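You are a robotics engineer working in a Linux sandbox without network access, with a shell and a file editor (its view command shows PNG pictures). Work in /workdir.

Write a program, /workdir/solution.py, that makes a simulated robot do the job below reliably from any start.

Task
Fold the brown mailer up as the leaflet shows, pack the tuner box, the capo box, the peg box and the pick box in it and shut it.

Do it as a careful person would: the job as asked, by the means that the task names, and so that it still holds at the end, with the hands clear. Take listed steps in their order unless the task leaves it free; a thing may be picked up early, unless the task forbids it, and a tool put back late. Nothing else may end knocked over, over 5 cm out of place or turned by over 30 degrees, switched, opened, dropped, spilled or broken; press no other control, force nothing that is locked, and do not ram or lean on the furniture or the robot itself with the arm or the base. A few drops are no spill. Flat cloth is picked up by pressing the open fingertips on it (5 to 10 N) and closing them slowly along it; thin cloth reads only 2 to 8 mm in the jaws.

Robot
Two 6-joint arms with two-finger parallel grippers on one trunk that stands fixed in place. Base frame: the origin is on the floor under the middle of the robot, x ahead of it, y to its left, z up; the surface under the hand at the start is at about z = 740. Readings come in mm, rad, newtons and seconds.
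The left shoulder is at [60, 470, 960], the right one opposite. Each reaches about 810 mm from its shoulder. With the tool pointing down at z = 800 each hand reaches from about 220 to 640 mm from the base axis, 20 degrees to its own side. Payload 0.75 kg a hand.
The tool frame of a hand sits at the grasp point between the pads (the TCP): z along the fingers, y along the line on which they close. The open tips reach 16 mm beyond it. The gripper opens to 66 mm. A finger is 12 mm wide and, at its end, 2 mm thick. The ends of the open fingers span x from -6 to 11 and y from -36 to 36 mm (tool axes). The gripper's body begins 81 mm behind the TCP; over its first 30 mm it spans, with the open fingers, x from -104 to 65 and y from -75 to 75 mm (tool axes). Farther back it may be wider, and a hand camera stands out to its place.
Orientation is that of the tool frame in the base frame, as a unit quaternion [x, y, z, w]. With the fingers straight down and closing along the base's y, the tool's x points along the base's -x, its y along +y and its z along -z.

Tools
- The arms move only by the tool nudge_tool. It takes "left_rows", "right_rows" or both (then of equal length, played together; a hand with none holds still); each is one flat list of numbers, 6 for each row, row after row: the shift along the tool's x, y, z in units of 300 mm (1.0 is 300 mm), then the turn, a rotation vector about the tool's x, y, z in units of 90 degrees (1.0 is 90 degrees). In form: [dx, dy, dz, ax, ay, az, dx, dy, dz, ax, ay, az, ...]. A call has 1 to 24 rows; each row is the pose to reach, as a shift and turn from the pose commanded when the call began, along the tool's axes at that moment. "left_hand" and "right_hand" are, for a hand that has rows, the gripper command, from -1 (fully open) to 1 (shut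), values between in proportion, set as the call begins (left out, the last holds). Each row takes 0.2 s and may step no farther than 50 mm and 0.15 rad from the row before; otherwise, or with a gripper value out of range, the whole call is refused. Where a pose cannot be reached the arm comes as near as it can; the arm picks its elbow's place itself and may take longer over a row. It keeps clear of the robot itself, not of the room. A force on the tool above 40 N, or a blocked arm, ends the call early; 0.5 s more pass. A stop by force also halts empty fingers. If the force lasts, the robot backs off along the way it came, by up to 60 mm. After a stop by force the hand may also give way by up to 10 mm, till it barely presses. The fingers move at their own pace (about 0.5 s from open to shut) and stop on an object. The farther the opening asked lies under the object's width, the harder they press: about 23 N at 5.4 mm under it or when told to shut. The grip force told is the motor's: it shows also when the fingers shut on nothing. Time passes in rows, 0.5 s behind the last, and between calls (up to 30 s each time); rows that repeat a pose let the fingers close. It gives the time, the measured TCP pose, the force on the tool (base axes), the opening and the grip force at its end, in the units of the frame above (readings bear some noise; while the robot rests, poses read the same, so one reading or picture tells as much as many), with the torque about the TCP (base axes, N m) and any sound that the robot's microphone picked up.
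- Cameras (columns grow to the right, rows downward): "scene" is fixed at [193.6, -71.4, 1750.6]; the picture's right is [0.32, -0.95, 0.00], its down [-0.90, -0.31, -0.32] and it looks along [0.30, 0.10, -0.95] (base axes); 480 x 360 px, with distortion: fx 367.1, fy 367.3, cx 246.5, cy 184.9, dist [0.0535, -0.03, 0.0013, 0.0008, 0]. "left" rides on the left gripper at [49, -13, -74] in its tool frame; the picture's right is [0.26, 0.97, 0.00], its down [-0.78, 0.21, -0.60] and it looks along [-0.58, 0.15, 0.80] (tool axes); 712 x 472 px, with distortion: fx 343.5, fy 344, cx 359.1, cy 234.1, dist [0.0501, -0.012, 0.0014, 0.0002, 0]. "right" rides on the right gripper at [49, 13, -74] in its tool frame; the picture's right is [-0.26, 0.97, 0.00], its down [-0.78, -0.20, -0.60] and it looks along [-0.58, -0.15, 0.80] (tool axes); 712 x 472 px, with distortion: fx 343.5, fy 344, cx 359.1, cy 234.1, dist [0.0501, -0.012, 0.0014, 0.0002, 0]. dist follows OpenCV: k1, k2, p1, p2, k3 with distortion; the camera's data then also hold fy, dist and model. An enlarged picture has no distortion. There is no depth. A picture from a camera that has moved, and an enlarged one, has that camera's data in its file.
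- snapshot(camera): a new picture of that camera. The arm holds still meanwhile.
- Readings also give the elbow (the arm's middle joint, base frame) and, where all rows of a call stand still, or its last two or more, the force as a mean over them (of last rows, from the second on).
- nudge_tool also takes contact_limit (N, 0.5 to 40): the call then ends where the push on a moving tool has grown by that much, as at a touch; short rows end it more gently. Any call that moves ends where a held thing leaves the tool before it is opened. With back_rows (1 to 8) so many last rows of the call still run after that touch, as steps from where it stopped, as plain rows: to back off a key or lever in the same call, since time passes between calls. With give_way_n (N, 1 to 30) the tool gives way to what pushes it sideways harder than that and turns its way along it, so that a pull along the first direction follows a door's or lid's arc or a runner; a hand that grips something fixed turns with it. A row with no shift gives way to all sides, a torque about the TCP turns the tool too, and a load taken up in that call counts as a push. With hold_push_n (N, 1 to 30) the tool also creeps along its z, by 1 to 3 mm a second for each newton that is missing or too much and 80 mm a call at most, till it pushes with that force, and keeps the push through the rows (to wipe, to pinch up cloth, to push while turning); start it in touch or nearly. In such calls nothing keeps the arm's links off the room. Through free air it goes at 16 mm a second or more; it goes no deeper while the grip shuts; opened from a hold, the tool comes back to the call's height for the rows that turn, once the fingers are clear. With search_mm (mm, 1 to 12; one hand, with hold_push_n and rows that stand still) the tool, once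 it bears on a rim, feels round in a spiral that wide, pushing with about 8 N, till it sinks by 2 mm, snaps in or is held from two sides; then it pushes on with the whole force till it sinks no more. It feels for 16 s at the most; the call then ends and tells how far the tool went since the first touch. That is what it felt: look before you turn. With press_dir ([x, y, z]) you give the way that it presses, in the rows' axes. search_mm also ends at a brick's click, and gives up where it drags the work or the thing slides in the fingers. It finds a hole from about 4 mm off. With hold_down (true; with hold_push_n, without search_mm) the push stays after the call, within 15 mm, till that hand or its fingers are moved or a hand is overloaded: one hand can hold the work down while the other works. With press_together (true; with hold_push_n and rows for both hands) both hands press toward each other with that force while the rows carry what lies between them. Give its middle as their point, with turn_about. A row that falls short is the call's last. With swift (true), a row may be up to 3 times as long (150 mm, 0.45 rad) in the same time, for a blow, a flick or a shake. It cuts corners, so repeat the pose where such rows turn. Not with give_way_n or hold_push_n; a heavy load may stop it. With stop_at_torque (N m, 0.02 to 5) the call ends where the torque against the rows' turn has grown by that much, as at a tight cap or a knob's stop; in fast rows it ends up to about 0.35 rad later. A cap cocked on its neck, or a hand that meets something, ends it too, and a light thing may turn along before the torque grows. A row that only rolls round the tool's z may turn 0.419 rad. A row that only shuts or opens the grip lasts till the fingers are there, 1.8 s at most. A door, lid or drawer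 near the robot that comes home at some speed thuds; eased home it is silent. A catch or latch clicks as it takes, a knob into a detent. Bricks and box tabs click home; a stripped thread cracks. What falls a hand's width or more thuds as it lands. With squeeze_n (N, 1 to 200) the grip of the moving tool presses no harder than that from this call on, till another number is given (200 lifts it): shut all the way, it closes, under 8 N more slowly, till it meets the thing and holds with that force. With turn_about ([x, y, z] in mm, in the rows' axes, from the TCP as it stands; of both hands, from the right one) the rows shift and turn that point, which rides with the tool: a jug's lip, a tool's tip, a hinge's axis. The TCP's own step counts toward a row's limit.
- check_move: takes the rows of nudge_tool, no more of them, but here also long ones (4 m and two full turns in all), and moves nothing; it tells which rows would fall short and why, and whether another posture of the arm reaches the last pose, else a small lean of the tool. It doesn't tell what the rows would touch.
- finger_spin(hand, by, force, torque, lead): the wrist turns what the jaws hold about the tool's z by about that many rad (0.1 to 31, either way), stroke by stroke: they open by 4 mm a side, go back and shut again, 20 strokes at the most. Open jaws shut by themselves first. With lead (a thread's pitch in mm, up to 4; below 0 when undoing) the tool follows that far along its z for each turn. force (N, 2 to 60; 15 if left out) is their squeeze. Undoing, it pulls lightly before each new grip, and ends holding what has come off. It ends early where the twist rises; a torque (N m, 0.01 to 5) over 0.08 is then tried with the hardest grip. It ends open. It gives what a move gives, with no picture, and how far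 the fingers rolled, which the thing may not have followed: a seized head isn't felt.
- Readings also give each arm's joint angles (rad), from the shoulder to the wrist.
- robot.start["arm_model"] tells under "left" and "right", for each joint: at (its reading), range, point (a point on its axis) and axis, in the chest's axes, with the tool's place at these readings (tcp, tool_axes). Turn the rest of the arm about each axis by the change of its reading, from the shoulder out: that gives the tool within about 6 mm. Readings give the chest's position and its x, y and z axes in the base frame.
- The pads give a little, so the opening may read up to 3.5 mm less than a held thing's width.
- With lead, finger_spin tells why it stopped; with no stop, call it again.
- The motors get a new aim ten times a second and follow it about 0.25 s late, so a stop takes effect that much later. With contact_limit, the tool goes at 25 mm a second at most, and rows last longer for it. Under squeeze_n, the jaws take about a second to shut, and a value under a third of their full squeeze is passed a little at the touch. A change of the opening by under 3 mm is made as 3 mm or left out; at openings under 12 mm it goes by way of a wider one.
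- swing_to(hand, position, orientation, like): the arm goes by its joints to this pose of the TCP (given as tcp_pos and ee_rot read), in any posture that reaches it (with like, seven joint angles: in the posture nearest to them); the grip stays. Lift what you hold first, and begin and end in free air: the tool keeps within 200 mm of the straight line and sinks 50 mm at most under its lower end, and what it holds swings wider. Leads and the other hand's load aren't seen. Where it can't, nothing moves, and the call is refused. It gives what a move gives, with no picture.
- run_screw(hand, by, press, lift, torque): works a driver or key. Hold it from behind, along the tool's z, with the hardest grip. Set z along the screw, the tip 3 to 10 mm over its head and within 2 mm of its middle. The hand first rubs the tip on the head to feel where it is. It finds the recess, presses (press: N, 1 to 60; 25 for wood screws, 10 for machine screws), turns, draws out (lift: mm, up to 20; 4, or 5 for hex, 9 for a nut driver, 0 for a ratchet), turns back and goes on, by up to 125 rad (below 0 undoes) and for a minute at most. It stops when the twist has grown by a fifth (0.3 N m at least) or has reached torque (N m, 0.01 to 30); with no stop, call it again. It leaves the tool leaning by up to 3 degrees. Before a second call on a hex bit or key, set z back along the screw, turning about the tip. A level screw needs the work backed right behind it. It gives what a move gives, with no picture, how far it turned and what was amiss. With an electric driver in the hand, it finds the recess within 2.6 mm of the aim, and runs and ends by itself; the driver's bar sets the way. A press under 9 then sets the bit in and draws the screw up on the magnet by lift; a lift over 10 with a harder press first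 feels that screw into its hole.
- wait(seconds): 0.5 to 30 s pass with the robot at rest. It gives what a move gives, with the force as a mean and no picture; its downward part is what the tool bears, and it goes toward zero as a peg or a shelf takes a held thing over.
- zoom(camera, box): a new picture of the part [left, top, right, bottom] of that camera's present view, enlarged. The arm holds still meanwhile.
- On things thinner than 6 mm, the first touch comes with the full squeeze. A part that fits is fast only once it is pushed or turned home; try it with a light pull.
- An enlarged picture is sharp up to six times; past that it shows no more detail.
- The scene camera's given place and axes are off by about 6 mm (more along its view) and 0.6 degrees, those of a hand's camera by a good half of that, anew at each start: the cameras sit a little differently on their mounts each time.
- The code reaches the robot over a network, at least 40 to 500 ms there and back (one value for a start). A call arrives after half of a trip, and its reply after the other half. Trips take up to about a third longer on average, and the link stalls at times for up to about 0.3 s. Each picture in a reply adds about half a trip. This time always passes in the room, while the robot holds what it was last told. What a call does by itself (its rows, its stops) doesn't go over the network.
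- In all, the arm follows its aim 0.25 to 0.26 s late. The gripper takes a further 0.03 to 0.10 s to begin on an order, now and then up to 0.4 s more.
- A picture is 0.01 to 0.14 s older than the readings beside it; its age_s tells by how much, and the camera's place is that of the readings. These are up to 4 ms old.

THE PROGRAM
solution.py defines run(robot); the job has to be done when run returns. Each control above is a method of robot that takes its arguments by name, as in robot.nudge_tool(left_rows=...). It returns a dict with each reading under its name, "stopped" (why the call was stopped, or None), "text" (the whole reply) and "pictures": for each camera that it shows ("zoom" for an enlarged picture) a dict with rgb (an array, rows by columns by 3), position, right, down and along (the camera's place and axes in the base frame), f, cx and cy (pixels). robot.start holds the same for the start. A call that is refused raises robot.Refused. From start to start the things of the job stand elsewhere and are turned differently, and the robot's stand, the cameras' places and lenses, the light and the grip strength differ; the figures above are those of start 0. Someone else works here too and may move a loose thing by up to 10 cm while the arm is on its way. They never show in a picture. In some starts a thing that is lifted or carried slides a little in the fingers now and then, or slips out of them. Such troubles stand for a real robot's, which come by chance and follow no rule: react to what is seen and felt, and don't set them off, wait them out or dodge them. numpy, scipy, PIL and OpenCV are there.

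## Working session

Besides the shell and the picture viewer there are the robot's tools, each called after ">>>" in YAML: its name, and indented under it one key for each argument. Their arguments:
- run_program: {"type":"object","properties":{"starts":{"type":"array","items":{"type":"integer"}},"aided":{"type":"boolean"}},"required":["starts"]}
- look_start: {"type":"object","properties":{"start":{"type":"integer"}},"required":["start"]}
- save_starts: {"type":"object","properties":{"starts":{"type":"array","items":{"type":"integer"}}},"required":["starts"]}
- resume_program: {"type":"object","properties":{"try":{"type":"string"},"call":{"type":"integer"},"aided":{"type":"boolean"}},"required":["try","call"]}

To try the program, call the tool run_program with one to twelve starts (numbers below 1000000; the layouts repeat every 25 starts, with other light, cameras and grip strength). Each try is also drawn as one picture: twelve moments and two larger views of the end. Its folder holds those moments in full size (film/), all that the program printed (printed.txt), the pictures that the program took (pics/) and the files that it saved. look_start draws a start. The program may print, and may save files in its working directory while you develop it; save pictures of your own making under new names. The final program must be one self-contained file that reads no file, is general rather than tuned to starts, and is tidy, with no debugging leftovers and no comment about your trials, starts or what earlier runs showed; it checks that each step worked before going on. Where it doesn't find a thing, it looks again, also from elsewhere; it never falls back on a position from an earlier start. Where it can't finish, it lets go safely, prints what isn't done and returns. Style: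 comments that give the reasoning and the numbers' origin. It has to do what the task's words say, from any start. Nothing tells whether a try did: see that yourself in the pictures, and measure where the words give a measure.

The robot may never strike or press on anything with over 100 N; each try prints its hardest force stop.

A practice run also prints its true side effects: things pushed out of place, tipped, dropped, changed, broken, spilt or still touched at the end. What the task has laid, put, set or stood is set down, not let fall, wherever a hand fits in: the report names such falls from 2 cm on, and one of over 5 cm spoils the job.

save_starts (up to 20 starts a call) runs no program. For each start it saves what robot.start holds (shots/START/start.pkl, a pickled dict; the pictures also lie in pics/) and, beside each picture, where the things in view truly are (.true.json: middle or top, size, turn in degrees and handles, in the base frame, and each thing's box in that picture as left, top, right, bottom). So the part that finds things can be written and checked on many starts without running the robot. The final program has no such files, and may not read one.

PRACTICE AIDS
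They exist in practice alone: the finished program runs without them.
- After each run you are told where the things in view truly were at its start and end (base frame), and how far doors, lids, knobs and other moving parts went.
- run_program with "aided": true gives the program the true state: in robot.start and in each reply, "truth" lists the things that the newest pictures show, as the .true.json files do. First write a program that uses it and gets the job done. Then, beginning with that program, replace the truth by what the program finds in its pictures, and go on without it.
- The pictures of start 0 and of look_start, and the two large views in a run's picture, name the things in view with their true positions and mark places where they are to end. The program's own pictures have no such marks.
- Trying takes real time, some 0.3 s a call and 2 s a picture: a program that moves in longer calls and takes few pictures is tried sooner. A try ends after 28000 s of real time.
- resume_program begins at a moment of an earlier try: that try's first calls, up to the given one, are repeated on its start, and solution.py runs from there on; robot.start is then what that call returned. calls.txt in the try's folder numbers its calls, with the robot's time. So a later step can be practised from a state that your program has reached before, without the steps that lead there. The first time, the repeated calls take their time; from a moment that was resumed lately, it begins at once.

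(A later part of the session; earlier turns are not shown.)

```bash
cd /workdir; cat w/src/e_look.py w/src/f_fold.py
```

```text
from d_see import *
# --------------------------------------------------------------------------
# Looking and calibrating.
# --------------------------------------------------------------------------
POSE = ('x', 'y', 'yaw')

# Views of the flat blank for calibration, as for the left hand: lean of the
# fingers toward the robot and toward the other side (as slopes), roll (rad),
# the camera's distance, and how far left of the middle it looks. They differ
# in every joint and span the postures in which the hands then work.
CALIBRATION_VIEWS = ((0, 0.35, 0, 330, 60), (-0.1, 0.5, 1.5, 280, 30), (0, 1.2, 1.5, 260, 90),
                     (0, 1.4, 0, 260, 90), (0.3, 1.0, 0.4, 260, 20), (-0.5, 0.9, -1.3, 260, 60),
                     (0.3, 0.3, -1.2, 280, 110), (-0.6, 0.1, 2.4, 260, 110))


def find_blank(sight):
    """The flat blank anywhere within reach, by matching its shape on a map of the table."""
    cell, reach = 4.0, 75                       # mm; cells from the middle to the farthest corner
    xs, ys = np.arange(-100, 900, cell), np.arange(-600, 600, cell)
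    ground = np.stack([*np.meshgrid(xs, ys, indexing='ij'), np.full((len(xs), len(ys)), TABLE)], -1)
    brown = sample(sight.brown, project(sight.camera, ground), np.nan)
    brown = np.nan_to_num(np.clip(brown / 0.2, 0, 1) * 2 - 1).astype(np.float32)
    best = -np.inf, None
    for yaw in range(-180, 180, 4):
        shape = np.zeros((2 * reach + 1,) * 2, np.uint8)
        for _, _, _, outline in PANELS.values():
            corners = np.array(outline) @ rot_z(np.radians(yaw))[:2, :2].T / cell + reach
            cv2.fillPoly(shape, [np.round(corners[:, ::-1]).astype(np.int32)], 1)
        # Only a band each side of the outline counts, so the wooden floor gains nothing.
        brush = np.ones((7, 7), np.uint8)
        pattern = 2.0 * shape - cv2.erode(shape, brush) - cv2.dilate(shape, brush)
        score = cv2.matchTemplate(brown, pattern.astype(np.float32), cv2.TM_CCORR)
        i, j = np.unravel_index(score.argmax(), score.shape)
        if score[i, j] > best[0]:
            best = score[i, j], Mailer(x=xs[i + reach], y=ys[j + reach], yaw=float(yaw))
    return refine([sight], best[1], dict(x=10, y=10, yaw=5))


# Corners of the open hand in the tool's axes: fingers, cross bar, and the two cameras.
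HAND_POINTS = np.array([(x, y * s, z) for s in (1, -1) for xs, y, z in (
    ((-4, 9), 36, 16), ((-13, 18), 48, -12), ((-22, 27), 61, -39), ((-24, 24), 77, -76),
    ((66,), 29, -66), ((-104,), 24, -95), ((-104,), 24, -150)) for x in xs], float)
DECK_X, DECK_Z = 175.0, 833.0          # the edge of the robot's own deck


def card_points(mailer):
    """Points all over the panels: every third border mark, and the same drawn halfway in."""
    R, t = panel_poses(mailer)
    middles = np.array([[*np.mean(panel[3], axis=0), 0] for panel in PANELS.values()])
    number, border = np.tile(MARK_PANEL[::3], 2), MARK_AT[::3]
    flat = np.vstack([border, (border + middles[MARK_PANEL[::3]]) / 2])
    return np.einsum('nij,nj->ni', R[number], flat) + t[number]


def hand_gap(pose, width, points):
    """About how far a hand, opened this wide, is from these points, the table and the deck."""
    x, y, z = ((points - pose[0]) @ pose[1]).T
    y, behind = np.abs(y), 16 - z
    parts = ([np.abs(x - 2.5) - 6.5 - 0.33 * behind, y - width / 2 - 2.5 - 0.46 * np.minimum(behind, 66), -behind, behind - 90],
             [np.abs(x) - 32, y - 77, 90 - behind, behind - 240], [np.abs(x + 19) - 85, y - 29, 82 - behind, behind - 170])
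    corners = pose[0] + HAND_POINTS @ pose[1].T
    return min(min(np.max(part, axis=0).min() for part in parts), corners[:, 2].min() - TABLE - 15,
               np.maximum(corners[:, 0] - DECK_X, corners[:, 2] - DECK_Z).min())


class Eyes(Arms):
    """The arms with their cameras and what is known of the mailer."""

    def __init__(self, robot):
        super().__init__(robot)
        self.scene = dict(robot.start['pictures']['scene'])
        self.scene_error = np.zeros(6)
        self.mailer = None

    def free_line(self, arm, goal):
        """Straight in the joints if that clears the mailer; else from above, or by way of the parking place."""
        if self.mailer is None:
            return joint_line(arm.wanted, goal, 120)
        points, start, options = card_points(self.mailer), arm.wanted, []

        def gap(q):
            return hand_gap(arm.pose(q), max(arm.width, 30), points)

        def raised(q, by):
            return arm.joints_for(moved(arm.pose(q), by * UP), q)

        parked, enough = arm.joints_for(PARKED[arm.side]), min(15, gap(start) - 2, gap(goal) - 2)
        for via in ([], [raised(goal, 60)], [raised(start, 60)], [raised(start, 60), raised(goal, 60)],
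                    [parked], [parked, raised(goal, 60)], [raised(start, 60), parked, raised(goal, 60)]):
            if all(q is not None for q in via):
                stops = [start, *via, goal]
                line = np.vstack([joint_line(a, b, 120 // (len(via) + 1)) for a, b in zip(stops, stops[1:])])
                options.append((min(map(gap, line[::2])), line))
                if options[-1][0] >= enough:
                    break
        return max(options, key=lambda option: option[0])[1]

    def overview(self):
        return Sight(shifted(self.robot.snapshot(camera='scene')['pictures']['scene'], self.scene_error))

    def close_view(self, points):
        """An enlarged scene picture that just holds these points."""
        pixels = project(shifted(self.scene, self.scene_error), points)
        size = np.array(self.scene['rgb'].shape[1::-1], float)
        middle = (pixels.max(0) + pixels.min(0)) / 2
        half = size / 2 * np.clip(((np.ptp(pixels, axis=0) + 12) / size).max(), 1 / 6, 1)
        middle = np.clip(middle, half, size - half)
        box = [int(round(v)) for v in (*(middle - half), *(middle + half))]
        return Sight(shifted(self.robot.zoom(camera='scene', box=box)['pictures']['zoom'], self.scene_error))

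    def mailer_view(self, mailer=None, names=PANELS):
        placed = (mailer or self.mailer).placed()
        return self.close_view([placed[n][0] @ [*p, 0] + placed[n][1] for n in names for p in PANELS[n][3]])

    def hand_view(self, side):
        arm = self.arm[side]
        return Sight(arm.camera(self.robot.snapshot(camera=arm.name)['pictures'][arm.name]))

    def look_for_blank(self):
        """Find the flat blank with the scene camera. Returns the close view too."""
        for _ in range(3):
            rough = find_blank(self.overview())
            sight = self.mailer_view(rough)
            located = locate_camera(sight, rough)
            if located:
                return refine([sight], rough, dict(x=10, y=10, yaw=5)), sight
            self.park()
        raise Trouble('the flat mailer was not found')

    def calibration_views(self, side, blank):
        arm, views = self.arm[side], []
        for back, across, roll, distance, v in CALIBRATION_VIEWS:
            R = frame([-back, -side * across, -1], [0, 1, 0]) @ rot_z(side * roll)
            eye = blank.point([20, 0, 0]) + [0, side * v, 0] - distance * R @ unit([-0.35, 0, 0.93])
            eye[0] = max(eye[0], 270)           # off the robot's deck
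            p = eye - R @ arm.mount[0]
            p[2] = max(p[2], TABLE + 100)
            while (q := arm.joints_for((p, R))) is None or q[2] < 0.6:
                p += [-3, 10 * side, 0]         # back toward the shoulder till the elbow is bent
                if abs(p[1]) > 400:
                    break
            else:
                self.swing({side: [(p, R)]})
                sight = self.hand_view(side)
                located = locate_camera(sight, blank)
                if located:
                    # Edge noise of half a pixel, plus what the arm model can't explain.
                    spread = np.linalg.inv(located[1]) / 4 + np.diag([0.3] * 3 + [0.001] * 3) ** 2
                    views.append((arm, arm.q.copy(), located[0], np.linalg.cholesky(np.linalg.inv(spread)).T))
        self.park(side)
        return views

    def calibrate(self):
        """Use the flat blank as a target to find the errors of both arms and all cameras."""
        n = len(ERROR_SPREAD)
        spread = np.r_[ERROR_SPREAD, ERROR_SPREAD, 12, 12, 0.02]
        for _ in range(4):
            blank, sight = self.look_for_blank()
            views = {side: self.calibration_views(side, blank) for side in HAND}
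            after, _ = self.look_for_blank()
            if max(abs(after[k] - blank[k]) for k in POSE) > 1 or min(map(len, views.values())) < 5:
                continue                        # it was moved meanwhile, or badly seen
            middle = blank.point([0, 0, 0])

            def corrected(camera, x):
                """A camera located against the blank, when the blank truly lies x[-3:] farther."""
                lever = camera['position'] - middle
                return shifted(camera, np.r_[rot_z(x[-1]) @ lever - lever + [x[-3], x[-2], 0], 0, 0, x[-1]])

            def misses(x):
                out = [x / spread]
                for arm, q, located, weight in views[LEFT] + views[RIGHT]:
                    model = arm.camera({}, q, x[:n] if arm.side == LEFT else x[n:2 * n])
                    seen = corrected(located, x)
                    out.append(weight @ np.r_[model['position'] - seen['position'],
                                              rotvec(view_axes(model) @ view_axes(seen).T)])
                return np.concatenate(out)

            fit = least_squares(misses, 0 * spread, x_scale=spread, loss='soft_l1', f_scale=3, max_nfev=12)
            if np.median(np.abs(fit.fun[len(spread):])) > 2:
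                continue
            x = fit.x
            self.arm[LEFT].errors, self.arm[RIGHT].errors = x[:n], x[n:2 * n]
            seen, told = corrected(locate_camera(sight, blank)[0], x), sight.camera
            self.scene_error = np.r_[seen['position'] - told['position'], rotvec(view_axes(seen) @ view_axes(told).T)]
            self.mailer = blank.but(x=blank['x'] + x[-3], y=blank['y'] + x[-2], yaw=blank['yaw'] + np.degrees(x[-1]))
            return
        raise Trouble('the arms could not be calibrated on the flat mailer')


from e_look import *
# --------------------------------------------------------------------------
# Folding. Poses are given in the mailer's axes as for the left hand.
# --------------------------------------------------------------------------
U, V = np.array([1.0, 0, 0]), np.array([0, 1.0, 0])
OPEN, SHUT = 66.0, 0.0
TIP = np.array([2.5, 0, 16])           # the shut fingertips, in the tool's axes
SLIDING = 0.5                          # friction of card on the table
LEVEL, PRESS = -2.5, -13 * UP          # the jaws' tilt with one tip on the card, one on the table
FOR_FRONT = dict(x=342.0, y=72.0, yaw=-8.0)
FOR_BACK = dict(x=345.0, y=55.0, yaw=2.0)


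def finger(width, which=1):
    """The inner edge of one fingertip, in the tool's axes."""
    return TIP + [0, which * width / 2, 0]


def leaning(out, back=0.0, jaws=V):
    """Fingers down, the wrist leaning `out` degrees to the hand's side and `back` toward the robot."""
    return frame([sin(back) / cos(back), -sin(out) / cos(out), -1], jaws)


def spot(panel, flat, **angles):
    """Where a point of the flat blank gets to at these fold angles, in the mailer's axes."""
    R, t = Mailer(angles).placed()[panel]
    return R @ flat + t - TABLE * UP


class Folder(Eyes):

    def at(self, side, uvz, R, tip=TIP, push=NO_PUSH):
        return self.mailer.tcp(side, uvz, R, tip, np.asarray(push, float))

    def slide(self, goal):
        """Drag the mailer with a fingertip each side; they grip it better than the table does."""
        R, press = leaning(30), 4.0
        self.swing({s: [self.at(s, (0, 122, 70), R)] for s in HAND}, jaws={s: SHUT for s in HAND})
        self.move({s: [self.at(s, (0, 122, z), R, push=-f * UP) for z, f in ((10, 0), (CARD, 0), (CARD, press))] for s in HAND})
        start, ways = self.mailer, {s: [] for s in HAND}
        for t in np.linspace(0, 1, 6):
            self.mailer = start.but(**{k: start[k] + t * (goal[k] - start[k]) for k in POSE})
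            for s in HAND:
                ways[s].append(self.at(s, (0, 122, CARD), R, push=-press * UP))
        for s, way in ways.items():
            steps = np.diff([pose.p for pose in way], axis=0)
            ways[s] = [Pose(p, R, push + SLIDING * press * step / (np.linalg.norm(step) + 0.1))
                       for (p, R, push), step in zip(way, [steps[0], *steps])]
        self.move(ways, step=8)
        R = leaning(30)
        self.move({s: [self.at(s, (0, 122, z), R) for z in (CARD, 10, 70)] for s in HAND})

    def track(self, **spread):
        sight = self.mailer_view()
        self.mailer = refine([sight], self.mailer, dict(dict(x=5, y=5, yaw=3), **spread), (12, 8, 5, 3, 3))
        return sight

    def shift(self, by):
        """The mailer has been dragged this far along its own axes."""
        x, y, _ = self.mailer.point(by)
        self.mailer = self.mailer.but(x=x, y=y)

    def note(self, side, tag='', tip=TIP):
        pass

    def hold(self, side, u, v, out=45, force=7):
        """Pin the mailer down with shut fingertips."""
        R = leaning(out)
        self.swing({side: [self.at(side, (u, v, 50), R)]}, jaws={side: SHUT})
        self.move({side: [self.at(side, (u, v, z), R, push=-f * UP) for z, f in ((10, 0), (CARD + 1, 0), (CARD + 1, force))]})

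    def lift_off(self, side, by=50):
        p, R, _ = self.arm[side].aim()
        self.move({side: [(p, R), (p + 12 * UP, R), (p + by * UP, R)]})

    def tip_at(self, side, tip=TIP):
        """Where a tool point is, in the mailer's axes as for the left hand."""
        p, R = self.arm[side].pose()
        return self.mailer.local(p + R @ (tip * [1, side, 1])) * [1, side, 1]

    def tip_aimed(self, side):
        p, R, _ = self.arm[side].aim()
        return self.mailer.local(p + R @ TIP) * [1, side, 1]

    def pinch_pose(self, side, pinned, out, tilt, width, push=NO_PUSH, roll=1, back=0):
        """The inner fingertip at `pinned`, the outer one farther out and `tilt` degrees up."""
        jaws = out * cos(tilt) + UP * sin(tilt)
        R = frame((out * sin(tilt) - UP * cos(tilt)) * cos(back) + U * sin(back), roll * jaws)
        return self.at(side, pinned + jaws * (width + 2) / 2, R, push=push)

    def take_edge(self, side, crease, out, r, roll, back, most):
        """One fingertip pressed down just behind a flat panel's crease, the other against its cut edge.

        Returns where the first one is. `most` is the tilt that the hand has to be able to reach from there."""
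        pinned, wide, snug = np.array([*crease, CARD]) - 5 * out, r + 9, r + 3

        def pose(by, tilt, width, push=NO_PUSH):
            return self.pinch_pose(side, pinned + by, out, tilt, width, push, roll, back)

        way = [pose(z * UP, -4, wide, -f * UP) for z, f in ((80, 0), (10, 0), (1.5, 0), (1.5, 2.5))]
        self.swing({side: way + [pose(0, most, wide - 20)]}, jaws={side: wide})
        self.move({side: way[1:]})
        self.note(side, 'down')
        # Under a firm press the tips can't slide, so the edge is sought first, 4 mm beyond where it should be.
        felt = self.tip_at(side)[2] - self.tip_aimed(side)[2]
        self.move({side: [pose((1.5 + felt) * UP - by * out, -4, width, -UP - 0.4 * by * out) for by, width in ((0, wide), (4, snug), (4, snug))]},
                  step=3, jaws={side: snug}, squeeze_n=8.5)
        self.note(side, 'at edge')
        pinned += out * ((self.tip_at(side) - pinned) @ out - self.arm[side].width / 2 - 1)
        self.move({side: [pose(0, LEVEL, snug, PRESS - 2 * out)]})
        self.note(side, 'pressed')
        return pinned

    def raise_panel(self, side, crease, out, r, angle=0, roll=1, stages=5):
        """Work a panel up until it stands between the shut jaws of one hand."""
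        arm, level, press = self.arm[side], LEVEL, PRESS

        def tilt(first, last, width, push, **options):
            steps = np.linspace(first, last, 2 + int(abs(last - first) / 8))[1:]
            self.move({side: [self.pinch_pose(side, pinned, out, t, width, push, roll) for t in steps]}, **options)

        pinned = self.take_edge(side, crease, out, r, roll, 0, 54)
        for _ in range(stages):
            self.grip({side: r - 12 if angle < 8 else SHUT}, squeeze_n=8.5 if angle < 28 else 14)
            self.grip({side: r - 12 if angle < 8 else SHUT})
            self.note(side, 'pinched')
            width = arm.width
            if width < 35:
                break
            if width > r - 6:
                pinned = pinned + out * ((self.tip_at(side) - pinned) @ out - width / 2 - 1)
            tilt(level, 54, width, press - 3 * out, turn=0.05)
            self.note(side, 'up')
            if arm.width < (r - 14 if angle < 8 else 1):
                return False
            width = arm.width
            tilt(54, 25, width, 0.8 * press, turn=0.05)
            tilt(25, level, min(width + 8, OPEN), 0.8 * press, jaws={side: min(width + 8, OPEN)})
            self.move({side: [self.arm[side].aim()._replace(push=press)]})
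            self.note(side, 'level')
            angle += 18
        else:
            return True
        pinned = pinned + out * ((self.tip_at(side) - pinned) @ out - CARD / 2 - 1)
        self.move({side: [self.pinch_pose(side, pinned, out, level, CARD, 0.5 * press, roll)]}, squeeze_n=200, step=4)
        self.note(side, 'shut')
        return True

    def fork_pose(self, side, crease, out, angle, r=10, push=NO_PUSH, roll=-1, mailer=None):
        """The jaws astride a panel that stands at this angle, their tips r from its crease."""
        radial = out * cos(angle) + UP * sin(angle)
        R = frame(-radial, roll * (out * sin(angle) - UP * cos(angle)))
        return (mailer or self.mailer).tcp(side, np.array([*crease, HINGE_Z]) + r * radial, R, TIP, np.array(push, float))

    def lid_grip(self, mailer, push=NO_PUSH, short=0, pitch=0, tip=TIP, at=(WALL_U + 88, 72)):
        """The right hand astride the side edge of the lid, near its crease."""
        R = frame(-(V * cos(26) + U * sin(26)) * cos(pitch) - UP * sin(pitch), UP)
        return mailer.riding(RIGHT, 'lid', at, R, tip + [0, 0, short], mailer.axes() @ push)

    def fold_front(self):
        if not self.raise_panel(LEFT, (-WALL_U, 60), -U, 56.5, roll=-1):
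            raise Trouble('front')
        self.shift((self.tip_at(LEFT)[0] + WALL_U) * U)
        self.mailer['front'] = 86
        self.overfold_front()

    def overfold_front(self, most=153):
        """The right hand pins the floor; the left one's outer finger presses the wall down toward it."""
        width, R = 34, frame(-UP, U)
        outer = finger(width + 2, -1)

        def pose(angle, push=0, r=42):
            flat = np.array([-WALL_U - r, 60, -CARD / 2])
            at = spot('front', flat, front=angle)
            return self.at(LEFT, at, R, outer, push * (spot('front', flat + UP, front=angle) - at))

        self.hold(RIGHT, 22, 50, 35, 9)
        self.note(RIGHT, 'pinned')
        self.move({LEFT: [pose(86, 0, 6), pose(86)]}, jaws={LEFT: width})
        self.note(LEFT, 'outside', outer)
        self.mailer['front'] = most
        self.move({LEFT: [pose(a, f) for a, f in ((95, 1.5), (110, 2.5), (125, 3), (138, 4), (most, 6))]}, step=7)
        self.note(LEFT, 'over', outer)
        high = self.tip_at(LEFT, outer)[2] - self.tip_aimed(LEFT)[2]
        self.move({LEFT: [pose(most, np.clip(6 + high, 5, 10))]})
        self.note(LEFT, 'over', outer)
        self.robot.wait(seconds=8)
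        self.mailer['front'] = 92
        self.move({LEFT: [pose(a) for a in (140, 122, 104, 84)]})
        self.note(LEFT, 'back', outer)
        self.move({LEFT: [self.fork_pose(LEFT, (-WALL_U, 60), -U, 90, r) for r in (40, 5)]})
        self.grip({LEFT: SHUT}, squeeze_n=200)
        self.note(LEFT, 'gripped')
        self.lift_off(RIGHT)

    def fold_back(self):
        self.shift((self.tip_at(LEFT)[0] + WALL_U) * U)
        at, start = self.tip_at(LEFT), self.mailer

        def fork(angle, lift=0, push=NO_PUSH, r=0):
            p, R, push = self.fork_pose(LEFT, at[:2], -U, angle, at[2] - HINGE_Z + r, push)
            return Pose(p + lift * UP, R, push)

        def scoop(v):
            return self.lid_grip(start, pitch=36, tip=finger(50, -1) - [0, 5, 0], at=(WALL_U + 88 + (v - 72) * 0.3, v))

        def carry(pitch, push=NO_PUSH, **state):
            self.mailer = start.but(**state)
            return self.lid_grip(self.mailer, push, pitch=pitch, tip=finger(50, -1) + [0, 1.5, 0], at=(WALL_U + 88, 68))

        self.move({LEFT: [fork(90), fork(92, 60, UP)]}, step=6)
        self.note(LEFT, 'lifted')
        p, R, _ = scoop(145)
        self.swing({RIGHT: [(p + 70 * UP, R)] + [self.lid_grip(start.but(back=a)) for a in (30, 60, 90, 120)]}, jaws={RIGHT: 50})
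        self.move({RIGHT: [scoop(145), scoop(100)]}, step=6)
        self.note(RIGHT, 'under', finger(50, -1))
        self.move({LEFT: [fork(86)], RIGHT: [carry(10, tipped=19)]}, step=5, turn=0.05)
        self.note(RIGHT, 'carried', finger(50, -1))
        self.grip({LEFT: 34})
        self.move({LEFT: [fork(88, r=80)]})
        R = leaning(8, 27, -V)
        self.swing({LEFT: [start.tcp(LEFT, (15, -10, z), R, TIP) for z in (110, 0)]}, jaws={LEFT: SHUT})
        self.move({LEFT: [start.tcp(LEFT, (15, -10, 30), R, TIP)]})
        self.note(LEFT, 'over')
        for tipped, back, force in ((12, 15, 5), (6, 30, 7), (0, 48, 9)):
            way = {RIGHT: [carry(6, 2 * UP, tipped=tipped, back=back)],
                   LEFT: [start.tcp(LEFT, (15, -10, CARD + 72 * sin(tipped)), R, TIP, -force * UP)]}
            self.move(way, step=4)
            self.note(LEFT, 'break'); self.note(RIGHT, 'break', finger(50, -1))
        self.mailer = start.but(back=56)
        self.move({RIGHT: [self.lid_grip(self.mailer)]}, step=8, jaws={RIGHT: SHUT}, squeeze_n=200)
        self.note(RIGHT, 'gripped')
        if not 1 < self.arm[RIGHT].width < 6:
            raise Trouble('lid missed')
        for a, f in ((66, 1), (76, 2), (86, 4), (96, 6)):
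            self.mailer = start.but(back=a)
            self.move({RIGHT: [self.lid_grip(self.mailer, np.array([-2.5, 1, -f]))],
                       LEFT: [start.tcp(LEFT, (15, -10, CARD), R, TIP, np.array([1, -1, -9]))]}, step=6, turn=0.05)
            self.note(RIGHT, 'up')
        drag = np.array([-2, 0, -6])
        self.move({RIGHT: [self.lid_grip(self.mailer, drag)],
                   LEFT: [start.tcp(LEFT, at, R, TIP) for at in ((15, -10, CARD), (11, -10, 15), (-20, 20, 120))]})
        self.park(LEFT)
        self.note(RIGHT, 'alone')
        for back in (106, 116, 126, 136, 146):
            t = min(1, (back - 96) / 30)
            self.mailer = start.but(back=back, **{k: start[k] + t * (FOR_BACK[k] - start[k]) for k in POSE})
            self.move({RIGHT: [self.lid_grip(self.mailer, drag, pitch=(106 - back) / 5)]}, step=6, turn=0.05)
            self.note(RIGHT, 'drag')
        self.robot.wait(seconds=8)
        self.note(RIGHT, 'held')
        self.move({RIGHT: [self.lid_grip(self.mailer.but(back=a), drag * (a - 85) / 50) for a in (130, 115, 100, 87)]})
        self.note(RIGHT, 'back')
        self.mailer['back'] = 86
        self.grip({RIGHT: 30})
        self.move({RIGHT: [self.lid_grip(self.mailer, short=75)]})
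        self.note(RIGHT, 'off')
```

```bash
cd /workdir; cat w/src/g_sides.py w/src/j_job.py
```

```text
from f_fold import *
# --------------------------------------------------------------------------
# The ears and the rolled side walls.
# --------------------------------------------------------------------------
PIN = np.array([-11.0, 24.0, 0.0])
ALONG = -3.0


def side_folds(outer, rolled, tag='L'):
    top = rolled * (0.2 + rolled / 600)
    return {'outer' + tag: outer, 'top' + tag: top, 'inner' + tag: rolled - top}


def on_inner_wall(outer, rolled, r, depth=-CARD / 2):
    """A point on the outside of the left inner wall, r from its crease, and the way a finger pushes there."""
    flat, folds = np.array([ALONG, INNER_V + r, depth]), side_folds(outer, rolled)
    at = spot('innerL', flat, **folds)
    return at, spot('innerL', flat + UP, **folds) - at


class Sides(Folder):

    def pin(self, side):
        """Hold the mailer down on its floor, from above and clear of all walls."""
        R = leaning(15, 5, -V)
        way = [self.at(side, PIN + by, R, push=-f * UP)
               for by, f in (([-6, 30, 130], 0), (15 * UP, 0), (CARD * UP, 0), (CARD * UP, 9))]
        self.swing({side: way}, jaws={side: SHUT})
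        self.move({side: way[1:]}, step=14)

    def unpin(self, side):
        now, out = self.arm[side].aim(), self.mailer.axes() @ [-6, 30 * side, 130]
        self.move({side: [moved(now, by) for by in (0, 12 * UP, out)]}, step=20)

    def ear_way(self, side, wall):
        """The way in to an ear, its sweep, and the way out."""
        ear = wall + 'earL'
        if wall == 'front':
            u, jaws, leans = -WALL_U - 13, U, ((0, 42, 22), (70, 46, 2), (150, 45, -5))
        else:
            u, jaws, leans = WALL_U + 14, -V, ((0, 45, -25), (60, 48, 10), (110, 42, 33), (150, 38, 38))
        angles, outs, backs = np.array(leans).T

        def pose(angle, gap=3, push=0):
            flat = np.array([u, EAR_V + 41, -CARD / 2 - gap])
            folds = {wall: self.mailer[wall], ear: angle}
            at = spot(ear, flat, **folds)
            R = leaning(np.interp(angle, angles, outs), np.interp(angle, angles, backs), jaws)
            return self.at(side, at, R, push=push * (spot(ear, flat + UP, **folds) - at))

        back = [pose(a) for a in (130, 110, 90, 72)]
        return ([withdrawn(pose(-22, 12), 70), pose(-22, 12)], [pose(a, push=1.2) for a in np.linspace(0, 146, 9)],
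                back + [withdrawn(back[-1], 70)])

    def fold_ears(self, side):
        ways = {wall: self.ear_way(side, wall) for wall in ('front', 'back')}
        self.swing({side: [pose for way in ways.values() for part in way for pose in part]}, jaws={side: SHUT})
        for wall, (way_in, sweep, way_out) in ways.items():
            self.move({side: way_in}, step=16, turn=0.1)
            self.note(side, 'at ear')
            self.move({side: sweep}, step=8)
            self.note(side, 'ear')
            self.robot.wait(seconds=6)
            self.mailer[wall + 'ear' + TAG[side]] = 89
            self.mailer[wall] = 70
            self.move({side: way_out}, step=14)

    def stand_walls(self, side):
        """Folding the ears has pushed the end walls outward: push them upright again."""
        ways = {}
        for wall, sign, R, v, r, flank in (('back', 1, leaning(45, -25, -V), 108, 108, 3), ('front', -1, leaning(47, -3, U), 76, 47, 8)):
            flat = np.array([sign * (WALL_U + r), v, 0])
            far, near = (self.at(side, spot(wall, flat - gap * UP, **{wall: angle}), R, push=-f * sign * U)
                         for angle, gap, f in ((66, 28 + 3 * sign, 0), (93, flank, 2.25 + 0.75 * sign)))
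            ways[wall] = [withdrawn(far, 105 + 25 * sign), far, near, far, withdrawn(far, 80)]
        self.swing({side: ways['back'] + ways['front']}, jaws={side: SHUT})
        for wall, way in ways.items():
            self.move({side: way[:2]}, step=16, turn=0.1)
            self.note(side, 'behind wall')
            self.mailer[wall] = 90
            self.move({side: way[2:3]}, step=6)
            self.note(side, 'stood')
            self.mailer[wall] = 86
            self.move({side: way[3:]}, step=16)

    def crease_inner_wall(self, side, times=2):
        """Pinch the flat inner wall between its crease and its edge and tilt it, so that it stays ajar."""
        r = EDGE_V - INNER_V

        def pose(tilt, width, push=PRESS, z=0):
            return self.pinch_pose(side, pinned + z * UP, V, tilt, width, push, -1, 9)

        pinned, wide = self.take_edge(side, (ALONG, INNER_V), V, r, -1, 9, 28), r + 6
        for _ in range(times):
            self.grip({side: r - 12}, squeeze_n=8.5)
            self.note(side, 'pinched')
            width = self.arm[side].width
            self.move({side: [pose(t, width, PRESS - 3 * V) for t in (8, 18, 28)]}, turn=0.05)
            self.note(side, 'up')
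            if self.arm[side].width < r - 9:
                raise Trouble('the inner wall slipped from the fingers')
            self.move({side: [pose(t, wide) for t in (12, LEVEL)]}, jaws={side: wide})
            self.note(side, 'level')
        off = [pose(LEVEL, wide + 4, NO_PUSH, z) for z in (0, 50)]
        self.move({side: off + [moved(off[1], self.mailer.axes() @ [0, 50 * side, 60])]}, step=20, jaws={side: OPEN})
        self.mailer.update(side_folds(0, 10, TAG[side]))

    def raise_side(self, side):
        """Get a finger under the inner wall, grip its edge and raise the whole side by it."""
        width, lean = 26, 47
        lower, R = finger(width + 2, 1), leaning(lean, 0, V)
        plant = [self.at(side, (ALONG, EDGE_V + v, z), R, lower, -f * UP) for v, z, f in ((20, 60, 0), (7, 9, 0), (7, 1.5, 0), (7, 1.5, 2))]

        def held(outer, rolled, push=NO_PUSH, short=0):
            return self.at(side, on_inner_wall(outer, rolled, 45 + short, 0)[0], leaning(min(90 - outer - rolled, lean), 0, V), push=push)

        folds = ((20, 26), (38, 26), (55, 26), (66, 26))
        self.swing({side: plant + [held(*f) for f in folds]}, jaws={side: width})
        self.move({side: plant[1:]})
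        self.note(side, 'planted', lower)
        over, pinned = self.mailer.axes() @ V * side, self.arm[-side].aim()
        self.move({-side: [moved(pinned, by * over, pinned.push + f * over) for by, f in ((0, 5), (16, 5), (15, 0))]}, step=4)
        self.note(-side, 'dragged')
        self.mailer['x'] += 16 * over[0]
        self.mailer['y'] += 16 * over[1]
        self.mailer.update(side_folds(6, 18, TAG[side]))
        self.move({side: [moved(plant[-1], 3 * UP, 2 * UP - over), self.at(side, on_inner_wall(6, 18, 43)[0], R, lower, UP - V)]}, step=6)
        self.note(side, 'under', lower)
        self.mailer.update(side_folds(8, 28, TAG[side]))
        self.grip({side: SHUT}, squeeze_n=200)
        self.note(side, 'gripped')
        if self.arm[side].width < 1:
            raise Trouble('the fingers did not get under the inner wall')
        for f in folds:
            self.mailer.update(side_folds(*f, TAG[side]))
            self.move({side: [held(*f, 2 * on_inner_wall(*f, 45)[1])]}, step=8)
            self.note(side, 'raised')
        self.robot.wait(seconds=3)
        self.mailer.update(side_folds(35, 15, TAG[side]))
        self.move({side: [held(50, 20), held(38, 16)]})
        self.grip({side: 30})
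        self.move({side: [held(38, 16, short=50)]}, step=15)
        self.note(side, 'let go')

    def roll_side(self, side):
        def stage(outer, rolled, r, lean, gap, push=2.5):
            """The inner fingertip on the inner wall, the outer one `gap` off the outer wall."""
            at, normal = on_inner_wall(outer, rolled, r)
            width = min((OUTER_V + CARD / 2 + gap - at[1]) / cos(lean) - 2, 58)
            return self.at(side, at, leaning(lean, 9, -V), finger(width + 2, 1), push * normal), width

        sweep = [(outer, rolled, 44, min(8 + outer / 5, 25), 99)
                 for outer, rolled in ((40, 22), (57, 26), (74, 28), (87, 32), (90, 46), (90, 62), (90, 80))]
        behind = self.at(side, (ALONG, 210, 45), leaning(13, 9, -V), finger(60, 1))
        self.swing({side: [withdrawn(behind, 70), behind] + [stage(*s)[0] for s in sweep] + [self.at(side, (ALONG, 90, 12), leaning(-4, 9, -V))]}, jaws={side: 58})
        self.move({side: [behind]}, step=14)
        self.note(side, 'behind', finger(60, 1))
        for s in sweep:
            self.mailer.update(side_folds(*s[:2], TAG[side]))
            self.move({side: [stage(*s)[0]]}, step=8)
            self.note(side, 'roll', finger(60, 1))
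        for s in ((90, 95, 42, 25, 1), (90, 112, 41, 21, 0), (90, 130, 40, 16, 0), None, (90, 150, 42, 7, 0)):
            if s is None:
                self.unpin(-side)
                self.park(-side)
                continue
            pose, width = stage(*s)
            self.mailer.update(side_folds(*s[:2], TAG[side]))
            self.move({side: [pose]}, step=5, jaws={side: width}, squeeze_n=200)
            self.note(side, 'pinch', finger(width + 2, 1))
            if self.arm[side].pose()[0][2] > pose.p[2] + 8:
                raise Trouble('jam')
        self.seat_tabs(side)

    def seat_tabs(self, side):
        """Squeeze the double wall low down, so that its tabs ride over the floor, then press them into their slots."""
        def pose(width, z, lean=0, press=0):
            return self.at(side, (ALONG, OUTER_V - width / 2, z), leaning(lean, 9, -V), push=-press * UP)

        self.heard = []
        for width in (36, 25, 17):
            self.move({side: [pose(width, 9, 3)]}, step=4, jaws={side: width})
            self.note(side, 'low')
        self.mailer.update(side_folds(90, 180, TAG[side]))
        for squeeze in (200, 12, 200, 12, 9):
            self.move({side: [pose(8.5, 10, 4)]}, step=4, jaws={side: SHUT}, squeeze_n=200)
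            self.grip({side: SHUT})
            self.note(side, 'shut')
            self.move({side: [pose(8.5, 9, 4, 20), pose(8.5, 9, -4, 23), pose(8.5, 9, -4, 23)]}, turn=0.03, squeeze_n=squeeze)
            self.note(side, 'pressed')
            self.move({side: [pose(8.5, 10, 0)]})
            self.grip({side: 20})
            self.note(side, 'opened')
            if self.heard.count('click') >= 2:
                break
        else:
            raise Trouble('the tabs did not click home')
        self.move({side: [pose(8.5, 85)]}, step=14)
        self.note(side, 'off')
from i_lid import *
# --------------------------------------------------------------------------
# The job, step by step.
# --------------------------------------------------------------------------
FOR_SIDES = dict(x=398.0, y=0.0, yaw=0.0)
FOR_LID = dict(x=445.0, y=0.0, yaw=0.0)


class Job(Closer):

    def is_at(self, goal, x=5, y=10, yaw=3):
        return all(abs(self.mailer[k] - goal[k]) < most for k, most in zip(POSE, (x, y, yaw)))

    def get_ready(self):
        self.park()
        self.calibrate()

    def place_blank(self):
        for _ in range(5):
            self.mailer = self.look_for_blank()[0]
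            if self.is_at(FOR_FRONT):
                return
            self.slide(FOR_FRONT)
            self.park()
        raise Trouble('the flat mailer could not be slid into reach')

    def make_back(self):
        self.fold_back()
        self.park()
        self.track(x=15, y=15, yaw=8, front=8, back=8)

    def place_for_sides(self):
        for _ in range(3):
            if self.is_at(FOR_SIDES, 12, 15, 4):
                return
            self.slide(FOR_SIDES)
            self.park()
            self.track(x=10, y=10, yaw=5, front=4, back=4)

    def make_ears(self):
        for side in (RIGHT, LEFT):
            self.pin(-side)
            self.fold_ears(side)
            self.park(side)
            self.unpin(-side)
            self.park(-side)
            self.track(front=8, back=8)

    def make_side(self, side):
        self.pin(-side)
        self.crease_inner_wall(side)
        if side == LEFT:
            self.stand_walls(side)
        self.raise_side(side)
        self.roll_side(side)
        self.park(side)
        self.mailer.update({'back': 90, 'front': 88, 'top' + TAG[side]: 83, 'inner' + TAG[side]: 97})
        self.track(x=12, y=12, yaw=5)

    def make_left(self):
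        self.make_side(LEFT)

    def make_right(self):
        self.make_side(RIGHT)

    def place_for_lid(self):
        self.track()
        self.shift_tray(FOR_LID)
        self.park()
        self.track()

    def make_flap(self):
        self.crease_flap()
        self.park(LEFT)
        self.track(flap=10, lid=3)

    def make_wings(self):
        self.tuck_wings()
        self.park()
        self.track(x=8, lid=10, flap=5)

    def shut(self):
        self.tuck_flap()
        self.park()
        self.track(x=8)


STEPS = ['get_ready', 'clear_table', 'place_blank', 'fold_front', 'make_back', 'place_for_sides', 'make_ears', 'make_left',
         'make_right', 'pack', 'place_for_lid', 'make_flap', 'make_wings', 'shut']
```

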